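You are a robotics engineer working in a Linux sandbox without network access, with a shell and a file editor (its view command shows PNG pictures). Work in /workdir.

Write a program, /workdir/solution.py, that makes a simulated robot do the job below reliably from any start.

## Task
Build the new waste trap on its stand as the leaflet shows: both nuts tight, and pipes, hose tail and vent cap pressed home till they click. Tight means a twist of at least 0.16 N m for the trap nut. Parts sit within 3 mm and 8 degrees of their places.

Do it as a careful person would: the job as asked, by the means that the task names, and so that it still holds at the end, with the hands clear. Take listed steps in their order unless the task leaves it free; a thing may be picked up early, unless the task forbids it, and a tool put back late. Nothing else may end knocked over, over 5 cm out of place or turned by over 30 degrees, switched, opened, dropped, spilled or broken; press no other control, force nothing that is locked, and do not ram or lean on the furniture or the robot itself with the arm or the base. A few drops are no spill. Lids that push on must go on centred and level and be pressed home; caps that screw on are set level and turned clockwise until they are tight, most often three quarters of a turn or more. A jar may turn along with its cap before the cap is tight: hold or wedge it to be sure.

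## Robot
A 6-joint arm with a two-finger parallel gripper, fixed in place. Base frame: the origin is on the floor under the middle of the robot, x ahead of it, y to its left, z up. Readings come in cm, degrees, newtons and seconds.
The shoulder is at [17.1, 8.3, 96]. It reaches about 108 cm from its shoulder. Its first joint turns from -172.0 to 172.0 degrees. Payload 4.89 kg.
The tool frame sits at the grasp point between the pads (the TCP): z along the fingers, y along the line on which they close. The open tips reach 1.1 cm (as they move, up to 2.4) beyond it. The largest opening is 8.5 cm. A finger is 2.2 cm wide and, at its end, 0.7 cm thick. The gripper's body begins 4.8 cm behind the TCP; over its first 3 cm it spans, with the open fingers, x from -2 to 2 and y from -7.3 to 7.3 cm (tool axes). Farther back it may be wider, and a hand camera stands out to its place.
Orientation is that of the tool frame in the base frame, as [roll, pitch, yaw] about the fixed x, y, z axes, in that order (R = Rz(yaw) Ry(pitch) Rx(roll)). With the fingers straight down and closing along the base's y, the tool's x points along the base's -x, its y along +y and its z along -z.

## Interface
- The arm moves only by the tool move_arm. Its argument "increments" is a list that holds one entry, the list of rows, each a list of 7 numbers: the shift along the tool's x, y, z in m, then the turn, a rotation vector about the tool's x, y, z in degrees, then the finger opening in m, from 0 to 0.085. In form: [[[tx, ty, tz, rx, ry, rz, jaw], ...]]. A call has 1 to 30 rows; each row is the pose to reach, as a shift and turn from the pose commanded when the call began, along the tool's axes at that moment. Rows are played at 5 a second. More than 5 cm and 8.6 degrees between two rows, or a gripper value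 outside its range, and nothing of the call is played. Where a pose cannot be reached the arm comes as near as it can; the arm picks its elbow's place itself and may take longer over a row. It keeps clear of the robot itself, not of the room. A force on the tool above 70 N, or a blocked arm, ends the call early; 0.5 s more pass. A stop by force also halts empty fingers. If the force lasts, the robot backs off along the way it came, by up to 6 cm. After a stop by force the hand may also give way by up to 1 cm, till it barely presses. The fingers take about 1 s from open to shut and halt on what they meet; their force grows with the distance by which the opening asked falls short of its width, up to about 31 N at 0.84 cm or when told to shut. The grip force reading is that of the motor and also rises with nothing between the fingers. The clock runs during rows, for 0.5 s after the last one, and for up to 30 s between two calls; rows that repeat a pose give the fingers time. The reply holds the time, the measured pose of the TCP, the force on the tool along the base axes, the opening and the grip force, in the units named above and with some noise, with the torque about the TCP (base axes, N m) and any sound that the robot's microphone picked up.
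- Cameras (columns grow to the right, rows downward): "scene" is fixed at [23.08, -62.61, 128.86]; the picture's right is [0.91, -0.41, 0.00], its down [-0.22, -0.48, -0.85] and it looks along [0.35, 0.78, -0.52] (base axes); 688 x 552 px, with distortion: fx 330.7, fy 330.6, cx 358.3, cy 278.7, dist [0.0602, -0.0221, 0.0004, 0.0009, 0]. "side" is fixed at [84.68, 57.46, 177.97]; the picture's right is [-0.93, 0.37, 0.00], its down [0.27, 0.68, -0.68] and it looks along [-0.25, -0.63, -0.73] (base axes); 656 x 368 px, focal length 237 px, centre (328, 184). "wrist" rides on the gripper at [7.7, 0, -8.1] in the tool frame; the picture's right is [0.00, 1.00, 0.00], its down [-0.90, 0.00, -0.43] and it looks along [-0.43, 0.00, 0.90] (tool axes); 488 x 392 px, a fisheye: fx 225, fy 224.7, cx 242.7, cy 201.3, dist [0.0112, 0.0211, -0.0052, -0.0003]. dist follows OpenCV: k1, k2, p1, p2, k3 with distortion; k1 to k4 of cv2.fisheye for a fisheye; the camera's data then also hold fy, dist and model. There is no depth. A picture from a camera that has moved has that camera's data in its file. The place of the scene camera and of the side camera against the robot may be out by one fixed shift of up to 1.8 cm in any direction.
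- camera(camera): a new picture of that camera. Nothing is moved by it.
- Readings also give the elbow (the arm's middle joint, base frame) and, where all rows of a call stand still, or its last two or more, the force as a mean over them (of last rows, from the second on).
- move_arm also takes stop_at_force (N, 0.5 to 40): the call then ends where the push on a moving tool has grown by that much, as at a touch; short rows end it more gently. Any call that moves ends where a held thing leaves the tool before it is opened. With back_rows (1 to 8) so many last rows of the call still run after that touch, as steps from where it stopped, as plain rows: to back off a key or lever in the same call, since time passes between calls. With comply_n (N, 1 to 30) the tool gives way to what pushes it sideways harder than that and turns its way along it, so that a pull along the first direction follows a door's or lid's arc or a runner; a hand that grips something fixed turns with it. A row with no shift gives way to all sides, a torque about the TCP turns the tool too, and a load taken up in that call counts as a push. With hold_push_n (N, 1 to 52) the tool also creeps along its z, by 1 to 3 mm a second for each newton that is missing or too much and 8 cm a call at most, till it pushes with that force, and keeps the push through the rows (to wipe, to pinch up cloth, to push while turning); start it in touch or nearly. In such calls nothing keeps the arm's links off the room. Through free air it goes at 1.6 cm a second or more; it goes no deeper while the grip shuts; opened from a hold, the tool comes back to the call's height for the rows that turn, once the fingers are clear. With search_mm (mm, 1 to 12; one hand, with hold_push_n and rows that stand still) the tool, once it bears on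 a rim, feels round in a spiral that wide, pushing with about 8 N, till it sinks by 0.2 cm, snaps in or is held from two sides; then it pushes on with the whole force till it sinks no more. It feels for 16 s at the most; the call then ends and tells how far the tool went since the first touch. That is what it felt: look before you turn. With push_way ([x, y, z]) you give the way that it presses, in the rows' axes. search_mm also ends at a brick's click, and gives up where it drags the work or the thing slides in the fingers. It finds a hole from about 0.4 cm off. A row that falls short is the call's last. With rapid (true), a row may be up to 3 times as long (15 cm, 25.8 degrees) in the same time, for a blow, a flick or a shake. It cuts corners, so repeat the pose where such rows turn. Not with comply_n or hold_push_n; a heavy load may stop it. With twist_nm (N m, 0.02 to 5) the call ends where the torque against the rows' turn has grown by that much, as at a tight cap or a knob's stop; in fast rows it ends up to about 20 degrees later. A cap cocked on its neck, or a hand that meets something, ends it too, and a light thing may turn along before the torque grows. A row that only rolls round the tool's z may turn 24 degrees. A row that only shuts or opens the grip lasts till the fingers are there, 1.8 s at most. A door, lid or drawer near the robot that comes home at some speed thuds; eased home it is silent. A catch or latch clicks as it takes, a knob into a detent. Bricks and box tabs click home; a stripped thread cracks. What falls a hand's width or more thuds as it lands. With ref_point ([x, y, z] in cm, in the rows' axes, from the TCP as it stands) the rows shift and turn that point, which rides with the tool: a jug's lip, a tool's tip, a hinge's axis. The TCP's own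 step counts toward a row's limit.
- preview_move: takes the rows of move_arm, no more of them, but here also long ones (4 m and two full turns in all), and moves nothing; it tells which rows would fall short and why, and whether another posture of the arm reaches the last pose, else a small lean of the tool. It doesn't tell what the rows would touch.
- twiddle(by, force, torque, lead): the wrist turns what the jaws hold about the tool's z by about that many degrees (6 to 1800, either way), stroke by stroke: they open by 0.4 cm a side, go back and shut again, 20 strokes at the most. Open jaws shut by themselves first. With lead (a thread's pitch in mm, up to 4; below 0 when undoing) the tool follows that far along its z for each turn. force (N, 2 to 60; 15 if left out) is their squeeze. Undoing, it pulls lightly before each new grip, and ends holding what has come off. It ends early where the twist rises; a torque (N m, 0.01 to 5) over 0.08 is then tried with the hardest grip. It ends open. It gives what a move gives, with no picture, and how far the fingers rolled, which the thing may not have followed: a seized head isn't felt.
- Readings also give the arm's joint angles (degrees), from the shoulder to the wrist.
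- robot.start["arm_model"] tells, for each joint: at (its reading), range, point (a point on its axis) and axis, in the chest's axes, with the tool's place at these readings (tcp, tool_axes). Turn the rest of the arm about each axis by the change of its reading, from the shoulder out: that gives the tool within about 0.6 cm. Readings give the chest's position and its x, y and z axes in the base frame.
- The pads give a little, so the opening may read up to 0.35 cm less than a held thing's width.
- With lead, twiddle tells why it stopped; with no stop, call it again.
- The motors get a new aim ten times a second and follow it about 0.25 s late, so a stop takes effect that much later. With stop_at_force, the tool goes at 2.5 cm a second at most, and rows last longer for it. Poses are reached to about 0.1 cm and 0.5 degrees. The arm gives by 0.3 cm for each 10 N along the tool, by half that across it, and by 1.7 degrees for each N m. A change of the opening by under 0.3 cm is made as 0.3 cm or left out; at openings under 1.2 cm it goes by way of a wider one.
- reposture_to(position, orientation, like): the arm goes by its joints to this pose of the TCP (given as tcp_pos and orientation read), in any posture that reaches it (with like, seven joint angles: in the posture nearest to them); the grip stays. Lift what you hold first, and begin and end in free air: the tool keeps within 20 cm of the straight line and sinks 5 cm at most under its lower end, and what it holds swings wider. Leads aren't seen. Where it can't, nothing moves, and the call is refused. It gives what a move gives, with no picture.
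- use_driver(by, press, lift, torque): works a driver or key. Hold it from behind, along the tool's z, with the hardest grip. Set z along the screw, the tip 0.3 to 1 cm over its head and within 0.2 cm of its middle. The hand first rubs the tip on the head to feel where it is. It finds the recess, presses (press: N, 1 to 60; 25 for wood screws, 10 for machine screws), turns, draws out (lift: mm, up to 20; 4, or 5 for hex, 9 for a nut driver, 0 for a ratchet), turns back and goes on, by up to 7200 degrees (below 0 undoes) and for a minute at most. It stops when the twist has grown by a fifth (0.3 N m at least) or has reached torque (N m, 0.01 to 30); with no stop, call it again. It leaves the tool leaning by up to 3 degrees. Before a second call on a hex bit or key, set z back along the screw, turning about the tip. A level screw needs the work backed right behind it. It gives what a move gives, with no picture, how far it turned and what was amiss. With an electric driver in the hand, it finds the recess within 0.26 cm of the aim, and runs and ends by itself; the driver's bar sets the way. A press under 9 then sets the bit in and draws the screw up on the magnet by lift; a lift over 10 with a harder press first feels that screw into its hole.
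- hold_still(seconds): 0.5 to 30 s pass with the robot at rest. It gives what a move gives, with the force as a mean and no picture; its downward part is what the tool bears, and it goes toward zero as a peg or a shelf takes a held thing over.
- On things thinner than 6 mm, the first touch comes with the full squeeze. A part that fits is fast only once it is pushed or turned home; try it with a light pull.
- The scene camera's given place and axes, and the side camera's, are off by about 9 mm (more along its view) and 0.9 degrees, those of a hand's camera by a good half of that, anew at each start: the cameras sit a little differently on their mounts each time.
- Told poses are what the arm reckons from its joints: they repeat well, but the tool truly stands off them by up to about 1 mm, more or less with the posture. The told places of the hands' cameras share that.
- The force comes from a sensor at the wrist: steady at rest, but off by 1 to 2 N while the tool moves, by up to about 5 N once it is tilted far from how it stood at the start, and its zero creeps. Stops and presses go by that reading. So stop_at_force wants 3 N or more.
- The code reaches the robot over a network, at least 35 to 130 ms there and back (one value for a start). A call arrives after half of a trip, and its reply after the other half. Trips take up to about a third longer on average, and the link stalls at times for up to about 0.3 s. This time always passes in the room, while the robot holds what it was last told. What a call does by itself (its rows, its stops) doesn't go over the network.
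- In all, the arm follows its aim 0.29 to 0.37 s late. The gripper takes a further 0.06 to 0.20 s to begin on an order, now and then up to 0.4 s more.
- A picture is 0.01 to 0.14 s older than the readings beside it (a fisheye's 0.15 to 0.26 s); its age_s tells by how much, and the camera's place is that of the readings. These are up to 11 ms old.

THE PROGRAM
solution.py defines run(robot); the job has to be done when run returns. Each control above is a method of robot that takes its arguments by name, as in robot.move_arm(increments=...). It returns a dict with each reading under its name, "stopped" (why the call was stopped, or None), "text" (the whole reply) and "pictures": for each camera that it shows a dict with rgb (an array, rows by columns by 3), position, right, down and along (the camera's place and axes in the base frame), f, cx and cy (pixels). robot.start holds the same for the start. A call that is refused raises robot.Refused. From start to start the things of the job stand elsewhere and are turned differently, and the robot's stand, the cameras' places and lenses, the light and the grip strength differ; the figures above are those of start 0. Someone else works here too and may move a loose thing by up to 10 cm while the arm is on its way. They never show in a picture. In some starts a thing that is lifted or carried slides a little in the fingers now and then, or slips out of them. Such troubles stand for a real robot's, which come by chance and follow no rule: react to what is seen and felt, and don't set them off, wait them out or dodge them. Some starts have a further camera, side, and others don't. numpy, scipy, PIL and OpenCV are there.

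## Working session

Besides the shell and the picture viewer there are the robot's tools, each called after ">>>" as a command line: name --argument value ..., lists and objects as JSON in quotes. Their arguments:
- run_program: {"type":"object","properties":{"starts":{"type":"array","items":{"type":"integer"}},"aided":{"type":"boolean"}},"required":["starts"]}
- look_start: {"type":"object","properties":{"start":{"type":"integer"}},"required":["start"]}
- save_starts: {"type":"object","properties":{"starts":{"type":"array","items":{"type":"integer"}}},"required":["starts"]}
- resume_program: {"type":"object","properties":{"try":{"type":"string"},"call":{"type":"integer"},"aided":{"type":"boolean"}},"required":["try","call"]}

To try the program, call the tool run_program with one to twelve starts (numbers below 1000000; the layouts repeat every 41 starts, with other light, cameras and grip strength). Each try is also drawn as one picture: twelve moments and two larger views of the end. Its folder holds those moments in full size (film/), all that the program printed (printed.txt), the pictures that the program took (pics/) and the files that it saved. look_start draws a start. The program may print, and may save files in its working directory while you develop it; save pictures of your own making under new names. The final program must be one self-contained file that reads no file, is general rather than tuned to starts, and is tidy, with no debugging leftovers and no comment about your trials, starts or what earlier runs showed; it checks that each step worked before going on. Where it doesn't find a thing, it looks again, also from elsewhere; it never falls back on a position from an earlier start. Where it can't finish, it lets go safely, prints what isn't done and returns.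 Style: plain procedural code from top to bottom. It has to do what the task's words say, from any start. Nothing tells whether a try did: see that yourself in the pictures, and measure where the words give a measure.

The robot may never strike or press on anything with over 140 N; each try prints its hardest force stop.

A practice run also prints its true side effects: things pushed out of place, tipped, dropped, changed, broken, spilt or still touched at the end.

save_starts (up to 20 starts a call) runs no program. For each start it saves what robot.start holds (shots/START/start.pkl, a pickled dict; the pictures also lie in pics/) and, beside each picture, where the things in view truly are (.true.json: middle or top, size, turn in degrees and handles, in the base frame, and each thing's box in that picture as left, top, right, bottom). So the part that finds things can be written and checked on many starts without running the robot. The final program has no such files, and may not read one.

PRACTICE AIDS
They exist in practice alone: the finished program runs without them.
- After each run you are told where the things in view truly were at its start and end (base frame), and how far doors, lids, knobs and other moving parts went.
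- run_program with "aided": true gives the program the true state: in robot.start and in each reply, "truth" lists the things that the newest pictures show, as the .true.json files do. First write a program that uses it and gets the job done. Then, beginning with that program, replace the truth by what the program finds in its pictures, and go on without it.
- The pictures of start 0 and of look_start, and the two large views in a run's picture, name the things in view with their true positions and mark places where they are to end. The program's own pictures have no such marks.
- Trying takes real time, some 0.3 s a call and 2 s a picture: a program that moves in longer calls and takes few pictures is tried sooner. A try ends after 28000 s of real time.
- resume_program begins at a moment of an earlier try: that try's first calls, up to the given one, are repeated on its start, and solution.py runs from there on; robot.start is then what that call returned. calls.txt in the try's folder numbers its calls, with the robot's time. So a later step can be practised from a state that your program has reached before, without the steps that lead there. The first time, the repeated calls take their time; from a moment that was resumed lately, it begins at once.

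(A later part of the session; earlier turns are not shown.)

```bash
cd /workdir && wc -l src/*.py && ls && cat src/i_handle.py
```

```text
   77 src/a_head.py
  201 src/b_shapes.py
  130 src/c_arm.py
  186 src/d_sight.py
  308 src/e_find.py
  219 src/f_plan.py
   71 src/g_steps.py
  233 src/h_look.py
  187 src/i_handle.py
  289 src/j_job.py
 1901 total
dev
pics
runs
shots
solution.py
src
start0


# ---------------------------------------------------------------- taking and setting down

def lower(depth, force=4):
    """Goes straight down until something bears against the hand."""
    move(shifted(job.pose, -Z * depth), 0.12, stop_at_force=force)


def push_down(force, rows):
    play([[0] * 6] * rows, hold_push_n=float(np.clip(force, 1, 52)), push_way=(-job.pose[1][2]).tolist())


def close_in(tool, opening):
    """Moves the open fingers round a part, feeling their way."""
    job.jaw = opening
    go(backed(tool, 3.5))
    move(tool, 0.4, stop_at_force=6)
    if np.linalg.norm(job.pose[0] - tool[0]) > 0.25:
        raise Trouble("the fingers met something on their way in")


def grip(name, width):
    set_jaw(0, 3)
    dlog("grip", name, width, job.width) #D
    if not max(width - 0.5, 0.15) < job.width < width + 0.45:
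        raise Trouble(f"the fingers did not close on the {name} as they should")


def release(opening):
    job.held = None
    set_jaw(opening, 3)
    go(backed(job.pose, 5), 1.5)


def take(part, plan, views):
    part.pose, job.jaw, job.handled = plan.pose, plan.widths[1], part
    travel(backed(compose(part.pose, plan.grasp), 6))
    views = views + [take_view()]
    share, seen, _ = agreement(part, views[-1:], surroundings(but=part))
    dlog("before grasp", share, seen) #D
    if seen > 20 and share < 0.42:
        raise Trouble(f"the {part.name} has been moved")
    settle(part, views, surroundings(but=part))
    dpart("final", part) #D
    job.misses.append(compose(part.pose, plan.grasp))
    close_in(job.misses[-1], plan.widths[1])
    grip(part.name, plan.widths[0])
    job.misses.pop()
    job.held, job.hold, job.grip_width, job.widths = part, compose(invert(job.pose), part.pose), job.width, plan.widths
    go(shifted(job.pose, Z * 4), 1, rest=3)
    measure_held(take_view())


def measure_held(view):
    """Finds how the held part lies in the fingers. It may have slid along the pads, which shows best across the
    line of sight."""
    part, others = job.held, surroundings(but=job.held)
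    pads, side = placed(Z * (fingertip(job.width) - 0.8), job.pose), job.pose[1][:, 1]
    across = unit(np.cross(side, pads - camera_of(view)[0]))
    frame = pads, np.array([across, side, np.cross(across, side)]).T

    def rated(shifts, leeway):
        return best_of([new_thing(part.name, shifted(part.pose, shift)) for shift in shifts],
                       functools.partial(match, leeway=(*leeway, 1.2, 3, 1.2), span=0.4, frame=frame), [view], others)

    def has_slid(guess):
        return abs((placed(placed(pads, invert(part.pose)), guess.pose) - pads) @ across) > 0.17

    best = rated([0 * X], (0.1, 0.05, 0.02))
    if best.share < 0.62 or has_slid(best):
        other = rated([0 * X, *(0.5 * spokes(side, 8))], (0.2, 0.1, 0.15))
        if has_slid(other) and other.merit > best.merit + 3 + 0.12 * best.seen and other.share > best.share + 0.15:
            best = other
    dheld(part, best) #D
    part.pose, job.hold = best.pose, compose(invert(job.pose), best.pose)
    if best.share < 0.35 and best.seen > 20:
        raise Trouble(f"it is unclear how the {part.name} lies in the fingers")


def tool_for(goal, lift):
    """The tool pose that holds the part at a height over its goal."""
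    return compose(shifted(goal, Z * lift), invert(job.hold))


def set_aside():
    """Puts the held part down on a free spot of the board."""
    goal = best_goal(job.held, invert(job.hold), job.widths, ASIDE, job.pose)
    if goal is None:
        raise Trouble(f"there is no room to put the {job.held.name} down")
    dlog("aside", goal[0], goal[1][0], angle_between(goal[1][1][:, 2], Z)) #D
    travel(tool_for(goal[1], 4))
    lower(4.6)
    release(job.widths[1])


def move_away(name, near):
    """Takes a part from where it is awkward and puts it down on a free spot. Tells whether that could be done."""
    part, views = locate(name, near)
    plan = plan_grasp(part, ASIDE) or plan_grasp(part, ASIDE, 6)
    dplan("plan aside", plan) #D
    if plan:
        take(part, plan, views)
        set_aside()
    return plan is not None


def fetch(step):
    """Takes a part for a step. One that lies awkwardly, or a part in its way, is first put down elsewhere."""
    for _ in range(6):
        near = middle_of(job.handled) if job.handled and job.handled.name == step.name else seat_of(step)[0]
        part, views = locate(step.name, near)
        plan = plan_grasp(part, step)
        dplan("plan", plan) #D
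        if plan:
            return take(part, plan, views)
        spot = middle_of(part)
        nearby = [other for other in job.loose if np.linalg.norm(middle_of(other) - spot) < 14]
        nearby.sort(key=lambda other: (other is not part, distance_to(spot[None], [other])[0]))
        if not any(move_away(other.name, middle_of(other)) for other in nearby[:3]):
            break
    raise Trouble(f"the {step.name} cannot be taken in a way that suits its place")


def aim(step, rot):
    """The pose that the held part has to reach, from a picture that shows both it and its seat."""
    view = take_view()
    measure_held(view)
    if share_built([view]) < 0.35:
        raise Trouble("the stand has been moved")
    base = built(step.base)
    group = [base] + [part for part in job.built[1:] if part.step.base == step.base and not part.kind.rolls]
    copies = copies_of(group)
    fit([(copies, (0.05, 0.05, 1e-4, 1e-3, 1e-3, 1e-3))], [view], (3, 2, 1.5), without(surroundings(), *group))
    dlog("  aim", copies[0].pose[0] - base.pose[0], job.held.pose[0] - seat_of(step)[0]) #D
    goal = seat_of(step)[0] + np.clip(0.7 * (copies[0].pose[0] - base.pose[0]), -0.12, 0.12), rot
    if clearance([tool_for(goal, step.mouth + 0.4)], job.widths[0], surroundings(but=job.held))[0] < 0:
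        raise Trouble(f"the {step.name} has shifted in the fingers too much")
    return goal


def height_over(goal):
    return job.held.pose[0][2] - goal[0][2]


def sink(goal, idle):
    """Lowers the held part and pushes it gently for as long as it goes down."""
    lower(height_over(goal) + (0 if job.held.kind.rolls else 0.3))
    dlog("  short", job.held.pose[0] - goal[0], job.force) #D
    before = np.inf
    while 0.15 < height_over(goal) < before - 0.12:
        before = height_over(goal)
        push_down(idle + 7, 5)
        dlog("  short", job.held.pose[0] - goal[0], job.force) #D


def feel_in(step, goal, radius):
    """Sets the held part down on its seat and, while it meets a rim, lifts it and tries a little to each side."""
    offsets = [0 * X] + [radius * level(azimuth) for azimuth in (0, 180, 60, 240, 120, 300)]
    ring = (built("gasket").pose[0] - seat_of(step)[0]) * [1, 1, 0] if step.name == "bowl" else 0 * X
    height, tried = step.mouth + 0.4, 0
    while tried < len(offsets):
        dlog("  peck", offsets[tried] + ring * (height > step.mouth - 0.1)) #D
        go(tool_for(shifted(goal, offsets[tried] + ring * (height > step.mouth - 0.1)), height), 1, rest=2)
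        sink(goal, job.force[2])
        if height_over(goal) < step.drop:
            return
        tried, height = (0 if height_over(goal) < height - 0.75 else tried + 1), height_over(goal) + 0.3
        go(shifted(job.pose, Z * 0.45), 0.25)


def insert(step):
    """Sets the held part down in its seat."""
    choice = best_goal(job.held, invert(job.hold), job.widths, step, job.pose)
    if choice is None:
        raise Trouble(f"the {step.name} lies in the fingers in a way that does not suit its place")
    travel(tool_for(choice[1], step.mouth + 4))
    goal = aim(step, choice[1][1])
    for radius in (0.1, 0.2, 0.3):
        go(tool_for(goal, step.mouth + 0.8), 1, rest=3)
        goal = aim(step, goal[1])
        feel_in(step, goal, radius)
        if height_over(goal) < step.drop:
            measure_held(take_view())
        if height_over(goal) < step.drop + 0.08:
            return release(job.widths[1])
    raise Trouble(f"the {step.name} does not go into its place")
```

```bash
cd /workdir && cat src/f_plan.py
```

```text
# ---------------------------------------------------------------- keeping clear

def surroundings(but=None):
    return [thing for thing in [job.board, job.leaflet] + job.built + job.loose if thing and thing is not but]


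def arm_balls(joints):
    """The wrist and forearm as balls."""
    root = joints.knuckle - joints.across * job.arm.side
    centres = np.vstack([joints.wrist - joints.along * 4,
                         np.linspace(joints.wrist, joints.knuckle + joints.link * 4, 4),
                         np.linspace(joints.knuckle, root - joints.across * 3, 5),
                         np.linspace(root + unit(root - joints.elbow) * 6, joints.elbow, 11)])
    return np.column_stack([centres, np.full(len(centres), 5.0)])


def clearance(poses, opening, things, load=np.zeros((0, 3))):
    """For each tool pose, the least gap between the things and the hand, its load and the arm; -9 if out of reach."""
    hand = np.vstack([hand_balls(round(opening, 1)), np.pad(load, ((0, 0), (0, 1)))])
    gaps, within = np.full(len(poses), -9.0), [k for k, pose in enumerate(poses) if reachable(pose)]
    if within:
        balls = np.array([np.vstack([np.column_stack([placed(hand[:, :3], poses[k]), hand[:, 3]]),
                                     arm_balls(posture(poses[k]))]) for k in within])
        gaps[within] = (distance_to(balls[..., :3], things) - balls[..., 3]).min(1)
    return gaps


def backed(pose, distance):
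    return shifted(pose, -pose[1][:, 2] * distance)


def outward(point):
    return unit((point - job.arm.base) * [1, 1, 0])


def perch(pose, height, upright):
    """The pose raised to a height, if asked with the fingers straight down, and drawn in till it is within reach."""
    pose = (np.array([*pose[0][:2], max(pose[0][2], height)]),
            turn(Z * lean_and_spin(pose)[1]) @ DOWN if upright else pose[1])
    options = [shifted(pose, -outward(pose[0]) * pull) for pull in (0, 2, 4, 7, 10, 14, 19, -4, -8)]
    return next((option for option in options if reachable(option)), pose)


def is_clear(route, margin, gaps_at):
    """Whether straight lines through the poses keep a margin from everything; near the two ends less will do."""
    poses, ends = [pose for a, b in zip(route, route[1:]) for pose in leg(a, b, 2)], [route[0], route[-1]]
    if not all(reachable(pose) for pose in poses):
        return False
    away = np.array([[np.linalg.norm(pose[0] - end[0]) for end in ends] for pose in poses])
    needed = np.minimum((np.maximum(gaps_at(ends), -1) + margin * 0.07 * away).min(1) - 0.1, margin)
    return (gaps_at(poses) >= needed).all()


def way_out(pose, gaps_at):
    """The pose itself or, if something hangs over it, one close by from which the hand can rise."""
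    options = [pose, backed(pose, 8)] + [shifted(pose, level(azimuth) * 8) for azimuth in range(0, 360, 45)]
    return next((option for option in options
                 if is_clear([pose, option, perch(option, BENCH_HEIGHT + 30, False)], 0.7, gaps_at)), pose)


def detours(start, goal, gaps_at):
    """Lists of poses to pass on the way, the lowest first."""
    if np.linalg.norm(goal[0] - start[0]) < 14:
        yield []
    first, last = way_out(start, gaps_at), way_out(goal, gaps_at)
    for upright, height in itertools.product((False, True), job.board.pose[0][2] + np.arange(13, 42, 4)):
        inner = [perch(first, height, True), perch(last, height, True)] * upright
        yield [first, perch(first, height, False), *inner, perch(last, height, False), last]


def find_route(start, goal, opening, things, load=np.zeros((0, 3))):
    """Poses to go through in straight lines so that nothing is touched, or None."""
    gaps_at = functools.partial(clearance, opening=opening, things=things, load=load)
    return next((route + [goal] for margin in (2.2, 0.7) for route in detours(start, goal, gaps_at)
                 if is_clear([start, *route, goal], margin, gaps_at)), None)


def viewpoints(spot, count, but=None):
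    """Tool poses from which the camera sees the spot closely and from unlike sides."""
    options, things = [], surroundings()
    blockers = solid_of(thing for thing in surroundings(but) if distance_to(spot[None], [thing])[0] > 1.5)
    for spin in range(0, 360, 30):
        rots = [(turn(np.cross(outward(spot), Z) * lean) @ turn(Z * spin) @ DOWN, distance)
                for distance in (7, 10, 14, 19) for lean in (0, 20, 40)]
        poses = [(spot - rot @ [0, 0, distance], rot) for rot, distance in rots]
        for pose in itertools.islice(itertools.compress(poses, clearance(poses, 8.5, things) > 2), 1):
            sight = spot - placed(CAMERA, pose)
            blocked = ray_lengths(spot - sight, unit(sight + np.vstack([np.eye(3), -np.eye(3)])), blockers)
            options.append((pose, sight, np.linalg.norm(sight) * 2 + 60 * np.mean(blocked < np.linalg.norm(sight))))
    chosen, spin = [], lean_and_spin(job.pose)[1]
    while options and len(chosen) < count:
        costs = [cost + abs(lean_and_spin(pose)[1] - spin) / 25
                 - min([angle_between(sight, other) for _, other in chosen] + [45]) for pose, sight, cost in options]
        chosen.append(options.pop(int(np.argmin(costs)))[:2])
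        spin = lean_and_spin(chosen[-1][0])[1]
    return [pose for pose, _ in chosen]


# ---------------------------------------------------------------- choosing a grasp
# A grasp is the pose of the tool in the frame of the part.

def ways_to_grip(part, pitch):
    """The ways the hand could come at a part, pitch degrees apart: their cost, the turn of the hand and the grip."""
    up, length = part.pose[1][2], part.kind.middle[2] * 2
    azimuths, slants = heading(up) + np.arange(0, 360, pitch), np.arange(0, 181, pitch)
    for azimuth, slant, flip in itertools.product(azimuths, slants, (1, -1)):
        along = -np.cos(np.radians(slant)) * Z - np.sin(np.radians(slant)) * level(azimuth)
        grips = [(0.4 * rank + bool(grip[3]) * slant / 10, level(azimuth + 90) * flip, grip)
                 for rank, grip in enumerate(part.kind.grips) if flip > 0 or 0 < slant < 180]
        if slant == 90 and part.kind.endwise:
            grips.append((1.0, Z * flip, (0, 1, length, flip * length / 2)))
        for cost, side, grip in grips:
            rot = np.array([np.cross(side, along), side, along]).T
            lean, skew = angle_between(along, -up), 90 - angle_between(side, up)
            if lean < 73 and abs(skew) < 32:
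                camera_low = max(angle_between(rot @ CAMERA, Z) - 55, 0)
                yield cost + (lean / 64) ** 2 + (slant / 85) ** 2 + (skew / 36) ** 2 + camera_low / 80, rot, grip


def place_pads(part, grip, rot, opening, step, things):
    """The best grasp with this turn of the hand on this stretch of the part, and its cost."""
    low, high, width, offset = grip
    axis = rot[2, [0, 2]]
    line = np.arange(low + 0.05, high, 0.1)[:, None] * axis
    tips = np.mgrid[line[:, 0].min() - 0.9:line[:, 0].max() + 1:0.15,
                    line[:, 1].min() + 0.25:line[:, 1].max() + 2:0.1].reshape(2, -1).T
    across, ahead = (line - tips[:, None]).transpose(2, 0, 1)
    depth = np.minimum(1.1 - np.abs(across), np.minimum(-ahead, 2.8 + ahead))
    spare = tips @ axis - 1.1 * abs(axis[0]) + min(-3.75 * axis[1], 0) - step.pads_above
    cost = (1.7 - np.minimum(depth.max(1), 0.7) / 0.7 - 0.04 * np.minimum((depth > 0.1).sum(1), 16)
            + np.maximum(step.drop - spare, 0) + 0.05 * np.abs(across).min(1))
    keep = (depth.max(1) > 0.24) & (spare > 0)
    tips, cost = tips[keep], cost[keep]
    own = part.kind.points @ rot
    own = own[(np.abs(own[:, 1]) > width / 2 + 0.12) & (np.abs(own[:, 1]) < opening / 2 + 1.3) & (offset == 0)]
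    own_gap = np.maximum(np.abs(own[:, 0] - tips[:, :1]) - 1.1, own[:, 2] - tips[:, 1:]).min(1, initial=1)
    tips, cost = tips[own_gap > 0.15], (cost + np.maximum(0.5 - own_gap, 0))[own_gap > 0.15]
    if not len(tips):
        return None
    tcps = np.column_stack([tips[:, 0], np.full(len(tips), offset), tips[:, 1] - fingertip(width)])
    probes = np.vstack([pad_points(width, 3), pad_points(opening, 3)])
    gap = distance_to(placed((tcps[:, None] + probes) @ rot.T, part.pose), things).min(1)
    cost = np.where(gap > 0.14, cost + 1.5 * np.maximum(0.5 - gap, 0), np.inf)
    return (cost.min(), (rot @ tcps[cost.argmin()], rot)) if cost.min() < np.inf else None


def strain(pose, gap):
    """What a tool pose costs for being near an obstacle or a limit of the arm."""
    joints = posture(pose)
    return (0.6 * max(1 - gap, 0) + 0.15 * max(4 - joints.spare, 0) + 0.02 * max(abs(joints.roll) - 145, 0)
            + 3 * max(abs(joints.across @ pose[1][:, 2]) - 0.7, 0))


def best_goal(part, grasp, widths, step, start):
    """The best of a step's goals for a part held in this grasp, as (cost, pose of the part), or None."""
    goals = [(cost, goal, compose(goal, grasp)) for cost, goal in step.goals(part, grasp)]
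    things, options = surroundings(but=part), []
    for opening, lift, back in ((widths[0], step.drop, 0), (widths[1], step.drop, 0), (widths[1], step.drop, 5),
                                (widths[0], step.mouth + 1, 0), (widths[0], step.mouth + 4, 0)):
        gaps = clearance([backed(shifted(tool, Z * lift), back) for _, _, tool in goals], opening, things)
        goals = [(cost + strain(backed(shifted(tool, Z * lift), back), gap) / 3, goal, tool)
                 for (cost, goal, tool), gap in zip(goals, gaps) if gap > 0.12]
    for cost, goal, tool in goals:
        eye, spot = placed(CAMERA, shifted(tool, Z * step.mouth)), goal[0] + Z * (step.mouth + 0.5)
        blocked = ray_lengths(eye, unit(spot + spokes(Z, 6) - eye), solid_of(things)) < np.linalg.norm(spot - eye) - 2
        options.append((cost + blocked.mean() + abs(lean_and_spin(tool)[1] - lean_and_spin(start)[1]) / 900, goal))
    return min(options, key=lambda option: option[0], default=None)


def plan_grasp(part, step, pitch=15):
    """The best way to take a part for a step: its pose as it is to be taken, the grasp and the two jaw widths."""
    twins = [part] + [end_for_end(part)] * part.kind.even
    tries = [(cost + 0.4 * (room < 1), twin, rot, grip, min(grip[2] + room, 8.5)) for twin in twins
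             for cost, rot, grip in ways_to_grip(twin, pitch) for room in (1.5, 0.7)[:1 + (grip[2] < 7.8)]]
    things, best = surroundings(but=part), SimpleNamespace(cost=np.inf)
    near = [thing for thing in things if distance_to(middle_of(part)[None], [thing])[0] < 12]
    for cost, twin, rot, grip, opening in sorted(tries, key=lambda entry: entry[0]):
        if cost > best.cost - 0.3:
            break
        within = reachable(backed((middle_of(part), twin.pose[1] @ rot), 4))
        pads = within and place_pads(twin, grip, rot, opening, step, near)
        if not pads or cost + pads[0] > best.cost:
            continue
        grasp, tool = pads[1], compose(twin.pose, pads[1])
        gaps = np.append(clearance([backed(tool, back) for back in (0, 2, 4, 6)], opening, things),
                         clearance([tool, shifted(tool, Z * 4)], grip[2], things))
        links = hand_balls(round(grip[2], 1))[len(pad_points(1)):]
        if gaps.min() < 0.12 or (tube_distance(placed(links[:, :3], grasp), part.kind.solid) < links[:, 3] + 0.2).any():
            continue
        cost += pads[0] + strain(tool, gaps[1:4].min()) + 3 * sum(alike(tool, miss, 2.5, 25) for miss in job.misses)
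        goal = cost < best.cost and best_goal(part, grasp, (grip[2], opening), step, tool)
        if goal and cost + goal[0] < best.cost:
            best = SimpleNamespace(cost=cost + goal[0], pose=twin.pose, grasp=grasp, widths=(grip[2], opening))
            best.goal = goal[1] #D
    return best if best.cost < np.inf else None


def aside_goals(part, grasp):
    """Poses in which a held part could be put down on a free spot of the board: best upright, but a pipe lying."""
    spots = flat_grid(np.zeros(3), 10, 36, 2).reshape(-1, 3)
    room = distance_to(placed(spots + Z * 0.6, job.board.pose), surroundings(but=part)[1:])
    room = np.minimum(room, tube_distance(spots, KINDS["board"].solid))
    merit, goals = np.minimum(room, 11) - 0.15 * np.abs(spots[:, 0] + 2) - 0.03 * np.abs(spots[:, 1]), []
    azimuth = heading(grasp[1][:, 2]) if abs(grasp[1][2, 1]) > 0.7 else heading(grasp[1][:, 1]) - 90
    for _ in range(3):
        spot = spots[merit.argmax()]
        merit[np.linalg.norm(spots - spot, axis=1) < 12] = -np.inf
        for tilt, yaw in itertools.product((0, 30, -30, 60, -60, 90, -90, 135, -135, 180), range(0, 360, 45)):
            rot = turn(Z * yaw) @ turn(Y * tilt) @ turn(Z * -azimuth)
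            points = part.kind.points @ rot.T
            origin = placed(spot, job.board.pose) - (rot @ part.kind.middle) * [1, 1, 0] - Z * points[:, 2].min()
            if (rot @ grasp[1])[2, 2] < -0.25 and distance_to(points + origin + Z, surroundings(but=part)).min() > 0.9:
                goals.append((abs(abs(tilt) - 90) / 30 if part.kind.rolls else abs(tilt) / 15, (origin, rot)))
    return goals


ASIDE = SimpleNamespace(goals=aside_goals, mouth=0, pads_above=-9, drop=0.2)
```

```bash
cd /workdir && cat src/a_head.py src/b_shapes.py src/c_arm.py
```

```text
"""Builds the waste trap on its stand, step by step as the leaflet shows.

Lengths are in cm and angles in degrees. A pose is a pair (position, rotation matrix) in the base frame.
"""
import functools
import itertools
from types import SimpleNamespace

import cv2
import numpy as np
from scipy.spatial.transform import Rotation

job = SimpleNamespace()  # everything that is known during one run


class Trouble(Exception):
    """A step did not work out."""


# ---------------------------------------------------------------- geometry

X, Y, Z = np.eye(3)
DOWN = np.diag([-1.0, 1.0, -1.0])


def unit(v):
    v = np.asarray(v, float)
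    return v / (np.linalg.norm(v, axis=-1, keepdims=True) + 1e-12)


def turn(rotvec):
    return Rotation.from_rotvec(rotvec, degrees=True).as_matrix()


def rotvec_of(rot):
    return Rotation.from_matrix(rot).as_rotvec(degrees=True)


def angle_between(a, b):
    return np.degrees(np.arccos(np.clip(unit(a) @ unit(b), -1, 1)))


def swing(a, b):
    """Rotation vector of the shortest turn that takes direction a to direction b."""
    return unit(np.cross(a, b)) * angle_between(a, b)


def heading(v):
    return np.degrees(np.arctan2(v[1], v[0]))


def level(azimuth):
    return np.array([np.cos(np.radians(azimuth)), np.sin(np.radians(azimuth)), 0.0])


def wrap(angle):
    return (angle + 180) % 360 - 180


def compose(a, b):
    return a[0] + a[1] @ b[0], a[1] @ b[1]


def invert(a):
    return -a[1].T @ a[0], a[1].T


def shifted(pose, offset):
    return pose[0] + offset, pose[1]


def placed(points, pose):
    return points @ pose[1].T + pose[0]


def alike(a, b, distance, angle):
    return np.linalg.norm(a[0] - b[0]) < distance and np.linalg.norm(rotvec_of(a[1].T @ b[1])) < angle


# ---------------------------------------------------------------- shapes
# Things are made of tubes: rows of origin, axis, inner radius, outer radius and length.
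# A part's frame has its origin at the bottom, z up as it is fitted and x along its branch, if it has one.

def tube(start, end, inner, outer, origin=(0, 0, 0), axis=Z):
    return [*(origin + unit(axis) * start), *unit(axis), inner, outer, end - start]


def tubes_at(tubes, pose):
    return np.hstack([placed(tubes[:, :3], pose), tubes[:, 3:6] @ pose[1].T, tubes[:, 6:]])


def spokes(axis, count):
    first = unit(np.cross(axis, [0.31, 0.53, 0.79]))
    angles = np.arange(count)[:, None] * 2 * np.pi / count
    return np.cos(angles) * first + np.sin(angles) * np.cross(axis, first)


def skin(tubes, spacing, inset=0.0):
    """Points all over the tubes."""
    points = []
    for row in tubes:
        inner, outer, length = row[6:]
        trim = min(inset, length / 2)
        heights = np.linspace(trim, length - trim, int(length / spacing) + 2)
        radii = np.linspace(outer - inset, min(inner + inset, outer - inset), int((outer - inner) / spacing) + 2)
        for radius, height in [(radii[0], h) for h in heights] + [(r, h) for r in radii[1:] for h in heights[[0, -1]]]:
            points.append(row[:3] + row[3:6] * height + radius * spokes(row[3:6], int(6.3 * radius / spacing) + 1))
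    return np.vstack(points)


def tube_distance(points, tubes):
    """Distance from each point to the nearest of the tubes; below zero inside."""
    inner, outer, length = tubes[:, 6:].T
    inner = np.where(inner > 0, inner, -outer)
    along = points @ tubes[:, 3:6].T - (tubes[:, :3] * tubes[:, 3:6]).sum(1)
    square = (points ** 2).sum(-1)[..., None] - 2 * points @ tubes[:, :3].T + (tubes[:, :3] ** 2).sum(1)
    a = np.abs(np.sqrt(np.maximum(square - along ** 2, 0)) - (outer + inner) / 2) - (outer - inner) / 2
    b = np.abs(along - length / 2) - length / 2
    return np.where((a > 0) & (b > 0), np.hypot(a, b), np.maximum(a, b)).min(-1)


def box_distance(points, box):
    pose, half = box
    beyond = np.abs((points - pose[0]) @ pose[1]) - half
    return np.linalg.norm(np.maximum(beyond, 0), axis=-1) + np.minimum(beyond.max(-1), 0)


def ray_lengths(eye, rays, tubes, shrink=0.0):
    """How far each ray from the eye runs before it meets one of the tubes."""
    offset, axes = eye - tubes[:, :3], tubes[:, 3:6]
    height = (offset * axes).sum(1)
    beside = offset - height[:, None] * axes
    climb = rays @ axes.T + 1e-9
    a, b, c = np.maximum(1 - climb ** 2, 1e-12), rays @ beside.T, (beside ** 2).sum(1)

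    def span(radius):
        root = np.sqrt(np.maximum(b * b - a * (c - radius ** 2), 0))
        return (-b - root) / a, (root - b) / a

    low, high = (shrink - height) / climb, (tubes[:, 8] - shrink - height) / climb
    (near, far), (bore_near, bore_far) = span(tubes[:, 7] - shrink), span((tubes[:, 6] + shrink) * (tubes[:, 6] > 0))
    enter, leave = np.maximum(near, np.minimum(low, high)), np.minimum(far, np.maximum(low, high))
    enter = np.where((bore_near <= enter) & (enter < bore_far), bore_far, enter)
    return np.where((enter < leave) & (enter > 0), enter, np.inf).min(1, initial=np.inf)


def block(xs, ys, zs, rot=np.eye(3)):
    spans = np.array([xs, ys, zs], float)
    return (rot @ spans.mean(1), rot), np.ptp(spans, axis=1) / 2


def kind(colour, tubes, bulk=(), boxes=(), tilts=(0,), rolls=(), grips=(), even=False, shiny=False, endwise=False):
    """The tubes and the top of the first box have edges that can be seen; the bulk only takes up room.
    tilts and, for a part with a branch, rolls are the ways it can rest. An even part is the same either way up.
    grips are stretches of its axis: from, to, width between the pads, pads' middle off the axis."""
    solid = np.reshape([*tubes, *bulk], (-1, 9))
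    points = skin(solid, 0.5) if len(solid) else np.zeros((1, 3))
    return SimpleNamespace(colour=colour, tubes=np.reshape(tubes, (-1, 9)), solid=solid, boxes=boxes, points=points,
                           middle=(points.min(0) + points.max(0)) / 2, size=np.linalg.norm(np.ptp(points, axis=0)),
                           tilts=tilts, rolls=rolls, grips=grips, even=even, shiny=shiny, endwise=endwise)


SOCKET_Y, RISER_X = 4.6, 6.2
BEND = [(0, SOCKET_Y * np.cos(a), -3.6 - SOCKET_Y * np.sin(a)) for a in np.linspace(0, np.pi, 7)]
STAND_HEIGHT, BOARD_THICKNESS, BENCH_HEIGHT = 10.97, 1.1, 75.0
KINDS = {
    "board": kind("teal", [tube(0, 3.4, 0, 1.6, (7, -19, 0)), tube(0, 3.4, 0, 1.6, (7, 17, 0)),
                           tube(0, 1.3, 1.8, 2.6, (6, 33.8, 0)), tube(0, 0.8, 0.7, 1.3, (-10, -23.5, 0)),
                           tube(0, 1, 0, 2.1, (-9.5, 4.6, 0)), tube(0, 1, 0, 2.1, (-9.5, -4.6, 0)),
                           tube(0, 1, 0, 2.4, (-9.5, 23.5, 0))],
                  boxes=[block((-14.33, 14.33), (-41.52, 41.52), (-1, 0)), block((-14.8, 14.8), (-42, 42), (-2, 0)),
                         block((-17.3, 45), (-60, 60), (-9, -BOARD_THICKNESS))]),
    "leaflet": kind("plain", [], boxes=[block((0.3, 31), (-21, 21), (-8, 1), turn(Y * -60))]),
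    "stand": kind("plain", [tube(*span, 2.51, (0, y, 0)) for y in (SOCKET_Y, -SOCKET_Y)
                           for span in ((-3.6, -0.42, 1.95), (-0.42, 0, 2.26))],
                  [tube(-0.4, 2.8, 0, 2.1, a, np.subtract(b, a)) for a, b in zip(BEND, BEND[1:])],
                  [block((-6, 6), (-10.5, 10.5), (-STAND_HEIGHT, -10.17)), block((-2.8, 2.8), (-3, 3), (-10.2, -7)),
                   block((-6, -4.2), (-10.5, 10.5), (-STAND_HEIGHT, -10.17))]),
    "seal": kind("red", [tube(0.05, 0.82, 1.93, 2.2)], [tube(0, 0.87, 2.04, 2.09)], tilts=(0, 20),
                 grips=[(0, 0.9, 0.62, 1.89)], even=True),
    "nut": kind("plain", [tube(0, 1.8, 2.5, 2.86), tube(1.8, 2.03, 1.93, 2.86)], tilts=(0, 20, 90, 160, 180),
                grips=[(0, 2.1, 5.72, 0)], endwise=True),
    "inlet pipe": kind("plain", [tube(0, 7.8, 1.7, 1.9), tube(7.8, 8.6, 1.7, 2.6),
                                tube(1.8, 6.2, 0, 0.91, (0, 0, 4.77), (1, 0, 0.126)),
                                tube(5.4, 7.95, 0.7, 1.1, (RISER_X, 0, 0))],
                       tilts=(0, 45, 65, 85, 97), rolls=(78, -78), grips=[(7.8, 8.6, 5.2, 0), (0, 7.8, 3.8, 0)]),
    "outlet tee": kind("plain", [tube(0, 4.55, 1.6, 1.9), tube(4.55, 8.8, 0, 2.1), tube(8.8, 10.6, 1.07, 1.4),
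                                tube(1.5, 5.2, 1.6, 1.85, (0, 0, 6.8), X)], [tube(8.7, 9.2, 0, 1.2)],
                       tilts=(0, 70, 90, 105), rolls=(88, -88),
                       grips=[(8.8, 10.6, 2.8, 0), (4.55, 8.8, 4.2, 0), (0, 4.55, 3.8, 0)]),
    "check valve": kind("blue", [tube(0.07, 2.6, 0, 0.6)], tilts=(0, 65, 90), grips=[(0, 2.7, 1.2, 0)],
                        even=True, endwise=True),
    "vent float": kind("yellow", [tube(0.1, 2.28, 0, 1.0)], tilts=(0, 30, 90), grips=[(0.1, 2.3, 2.0, 0)],
                       even=True, endwise=True),
    "hose tail": kind("plain", [tube(0, 2.9, 1.18, 1.44), tube(3.2, 5.0, 0.6, 0.88)], [tube(2.9, 3.2, 0.6, 1.1)],
                      tilts=(0, 65, 90, 115), grips=[(0, 2.85, 2.86, 0), (3.3, 5.0, 1.78, 0)], endwise=True),
    "vent cap": kind("plain", [tube(0, 2.86, 1.45, 1.75), tube(2.86, 3.08, 0, 1.52)], tilts=(0, 25, 65, 90, 115),
                     grips=[(0, 2.85, 3.5, 0)], endwise=True),
    "gasket": kind("plain", [tube(0.04, 0.74, 1.68, 2.6)], tilts=(0, 20), grips=[(0, 0.8, 1.33, 1.935)], even=True),
    "bowl": kind("plain", [tube(0, 2.24, 1.4, 1.6), tube(2.24, 4.46, 2.67, 2.89), tube(4.46, 4.6, 2.67, 4.0)],
                 [tube(2.26, 2.4, 1.42, 2.8)], tilts=(0, 40, 59, 75, 165, 180),
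                 grips=[(4.45, 4.6, 8.0, 0), (2.3, 4.4, 5.78, 0), (0, 2.1, 3.2, 0)], shiny=True),
    "strainer": kind("plain", [tube(0, 1.54, 2.29, 2.55), tube(1.54, 2.45, 0, 0.37), tube(2.45, 3.6, 0, 0.79)],
                     [tube(0.02, 0.2, 0, 2.3)], tilts=(0, 20, 90, 128),
                     grips=[(2.6, 3.6, 1.58, 0), (0, 1.5, 5.1, 0)], shiny=True),
}


def new_thing(name, pose):
    return SimpleNamespace(name=name, kind=KINDS[name], pose=pose, step=None)


def copies_of(things):
    return [new_thing(thing.name, thing.pose) for thing in things]


def without(things, *some):
    return [thing for thing in things if not any(thing is one for one in some)]


def solid_of(things):
    return np.vstack([np.zeros((0, 9))] + [tubes_at(thing.kind.solid, thing.pose) for thing in things])


def middle_of(thing):
    return placed(thing.kind.middle, thing.pose)


def end_for_end(part):
    return new_thing(part.name, compose(part.pose, (part.kind.middle * 2 * Z, turn(X * 180))))


def distance_to(points, things):
    """Distance from each point to the nearest of the things."""
    nearest = np.full(points.shape[:-1], np.inf)
    for thing in things:
        local = placed(points, invert(thing.pose))
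        if len(thing.kind.solid):
            nearest = np.minimum(nearest, tube_distance(local, thing.kind.solid))
        for box in thing.kind.boxes:
            nearest = np.minimum(nearest, box_distance(local, box))
    return nearest


# ---------------------------------------------------------------- the hand

CAMERA = np.array([7.7, 0, -8.1])


def fingertip(opening):
    """How far the fingertips reach beyond the TCP; they swing on links."""
    return np.sqrt(5.75 ** 2 - (opening / 2 - 0.57) ** 2) - 3.3


def pad_points(opening, spacing=0.75):
    """Points on the two finger pads, in the tool frame."""
    across, back = np.linspace(-1.1, 1.1, int(2.2 / spacing) + 2), np.linspace(0, 3.75, int(3.75 / spacing) + 1)
    return np.array([(x, side * (opening / 2 + y), fingertip(opening) - z)
                     for x in across for z in back for y in (0, 0.72 + 0.42 * z) for side in (1, -1)])


@functools.lru_cache
def hand_balls(opening):
    """The hand and its camera as balls (x, y, z, radius) in the tool frame."""
    half, tip = opening / 2, fingertip(opening)
    crank = np.arctan2(3.7, 4.4) - np.arcsin((half - 0.57) / 5.75) - 0.12
    knuckle, elbow = (half + 2.55, tip - 5.1), (3.06 + 3.17 * np.cos(crank), -8.35 + 3.17 * np.sin(crank))
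    links = [((half + 0.8, tip - 4.1), knuckle, 0.7, 0.7), (knuckle, elbow, 0.7, 0.7), (elbow, (3.06, -8.35), 0.7, 0.7),
             ((1.32, -7.75), (half + 0.75, tip - 4.45), 1.35, 0.65), ((2.2, -8.4), (2.2, -9), 0.9, 2.3)]
    balls = [(*point, 0) for point in pad_points(opening)]
    for a, b, width, radius in links:
        count = int(np.hypot(*np.subtract(a, b)) / 0.9) + 2
        balls += [(x, side * y, z, radius) for y, z in np.linspace(a, b, count)
                  for x in np.linspace(-width, width, 3 if width > 1 else 2) for side in (1, -1)]
    balls += [(x, y, -6, 1.1) for x in (-1, 1) for y in (-2, -1, 0, 1, 2)]
    balls += [(0, 0, -z, 4.1) for z in (11.5, 13.5, 15.5, 17.5)] + [(0, 0, -z, 4.6) for z in (20, 22, 24.5, 27)]
    balls += [(-4.7, 0, -z, 1.6) for z in (8.2, 9.6, 11)] + [(5, 0, -12.2, 1.2), (6.5, 0, -11.6, 1.2)]
    return np.array(balls + [(8.6, 0, -9.7, 2.3)])


# ---------------------------------------------------------------- the arm

def measure_arm(start):
    model = start["arm_model"]
    point = np.array(model["point"]) + start["chest position"]
    axis = np.array(model["axis"])
    tcp = np.array(model["tcp"]) + start["chest position"]
    job.arm = SimpleNamespace(
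        base=point[0], side=(point[6] - point[0]) @ axis[1],
        upper=np.linalg.norm(np.cross(point[3] - point[1], axis[1])),
        fore=np.linalg.norm(np.cross(point[4] - point[3], axis[1])),
        knuckle=(point[4] - point[6]) @ axis[5], hand=(tcp - point[5]) @ axis[6])


def posture(pose):
    """Base angle, wrist roll and the joints' places for a tool pose; None where the arm cannot go."""
    arm, along = job.arm, pose[1][:, 2]
    wrist = pose[0] - along * arm.hand
    out = wrist - arm.base
    if np.hypot(*out[:2]) < 28:
        return None
    base_angle = heading(out) - np.degrees(np.arcsin(arm.side / np.hypot(*out[:2])))
    ahead, across = level(base_angle), level(base_angle + 90)
    if abs(across @ along) > 0.87:
        return None
    link = unit(np.cross(across, along))
    knuckle = wrist + link * arm.knuckle
    reach = np.array([(knuckle - arm.base) @ ahead, knuckle[2] - arm.base[2]])
    span = np.linalg.norm(reach)
    roll = np.degrees(np.arctan2(np.cross(link, pose[1][:, 0]) @ along, link @ pose[1][:, 0]))
    if not 24 < span < arm.upper + arm.fore - 0.8 or (reach[0] < 30 and reach[1] < -5):
        return None
    rise = np.arctan2(reach[1], reach[0]) + np.arccos(
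        (arm.upper ** 2 + span ** 2 - arm.fore ** 2) / (2 * arm.upper * span))
    elbow = arm.base + arm.upper * (ahead * np.cos(rise) + Z * np.sin(rise))
    return SimpleNamespace(base_angle=base_angle, roll=roll, wrist=wrist, knuckle=knuckle, elbow=elbow,
                           along=along, link=link, across=across, spare=arm.upper + arm.fore - span)


def reachable(pose):
    joints = posture(pose)
    return joints is not None and abs(joints.roll) < 168


def lean_and_spin(pose):
    """Splits an orientation into a lean off the vertical and a spin that keeps the wrist roll in range."""
    lean = swing(-Z, pose[1][:, 2])
    spin = heading((turn(-lean) @ pose[1] @ DOWN)[:, 0])
    joints = posture(pose)
    if joints is not None:
        spin += 360 * np.round((joints.base_angle - joints.roll - spin) / 360)
    return lean, spin


def leg(a, b, step=4.5):
    """Poses along a straight line from a to b, one for each row."""
    (lean_a, spin_a), (lean_b, spin_b) = lean_and_spin(a), lean_and_spin(b)
    sweep = np.linalg.norm(lean_b - lean_a) + abs(spin_b - spin_a)
    count = int(np.ceil(max(np.linalg.norm(b[0] - a[0]) / step, sweep / 8, 1)))
    return [(a[0] + t * (b[0] - a[0]),
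             turn(lean_a + t * (lean_b - lean_a)) @ turn(Z * (spin_a + t * (spin_b - spin_a))) @ DOWN)
            for t in np.arange(1, count + 1) / count]


def listen(reply):
    """Keeps count of the joints that are heard to click home or to come undone."""
    sounds = " ".join(line for line in reply["text"].splitlines() if line.startswith("heard"))
    job.snaps += sounds.count("snap")
    job.clicks += sounds.count("snap") - sounds.count("pop")
    job.in_doubt |= "pop" in sounds
    return reply


def note(reply):
    job.pose = (np.array(reply["tcp_pos"], float),
                Rotation.from_euler("xyz", reply["orientation"], degrees=True).as_matrix())
    job.width = reply["grip_width"]
    job.force = np.array(reply["wrist_force"], float)
    if job.held:
        job.held.pose = compose(job.pose, job.hold)
    dreply(reply) #D
    return listen(reply)


def came_free(reply):
    return "left the tool" in str(reply["stopped"])


def check_hold(reply):
    """Notices when the held part has slipped out; it is then to be looked for below the hand."""
    if came_free(reply):
        note(job.robot.hold_still(seconds=1))
    if job.width < min(0.35 * job.grip_width, 0.4):
        part, job.held = job.held, None
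        part.pose = shifted(part.pose, Z * (job.board.pose[0][2] + 1.5 - middle_of(part)[2]))
        raise Trouble(f"the {part.name} slipped out of the fingers")


def play(rows, **options):
    """Plays rows of (shift in cm, turn in degrees) along the tool's axes with the present jaw order."""
    rows = [[*(float(v) / 100 for v in row[:3]), *(float(v) for v in row[3:]), job.jaw / 100] for row in rows]
    reply = note(job.robot.move_arm(increments=[rows], **options))
    if job.held:
        check_hold(reply)
    if "blocked" in str(reply["stopped"]):
        raise Trouble("the arm is blocked")
    return reply


def follow(poses, rest=1, **options):
    """Moves through the poses and returns the last reply; a stop ends the move."""
    poses = list(poses) + [poses[-1]] * rest
    for first in range(0, len(poses), 30):
        back = invert(job.pose)
        steps = [compose(back, pose) for pose in poses[first:first + 30]]
        reply = play([[*shift, *rotvec_of(rot)] for shift, rot in steps], **options)
        if reply["stopped"]:
            break
    return reply


def move(pose, step=4.5, **options):
    return follow(leg(job.pose, pose, step), **options)


def set_jaw(opening, rows=2):
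    job.jaw = float(np.clip(opening, 0, 8.5))
    return play([[0] * 6] * rows)
```

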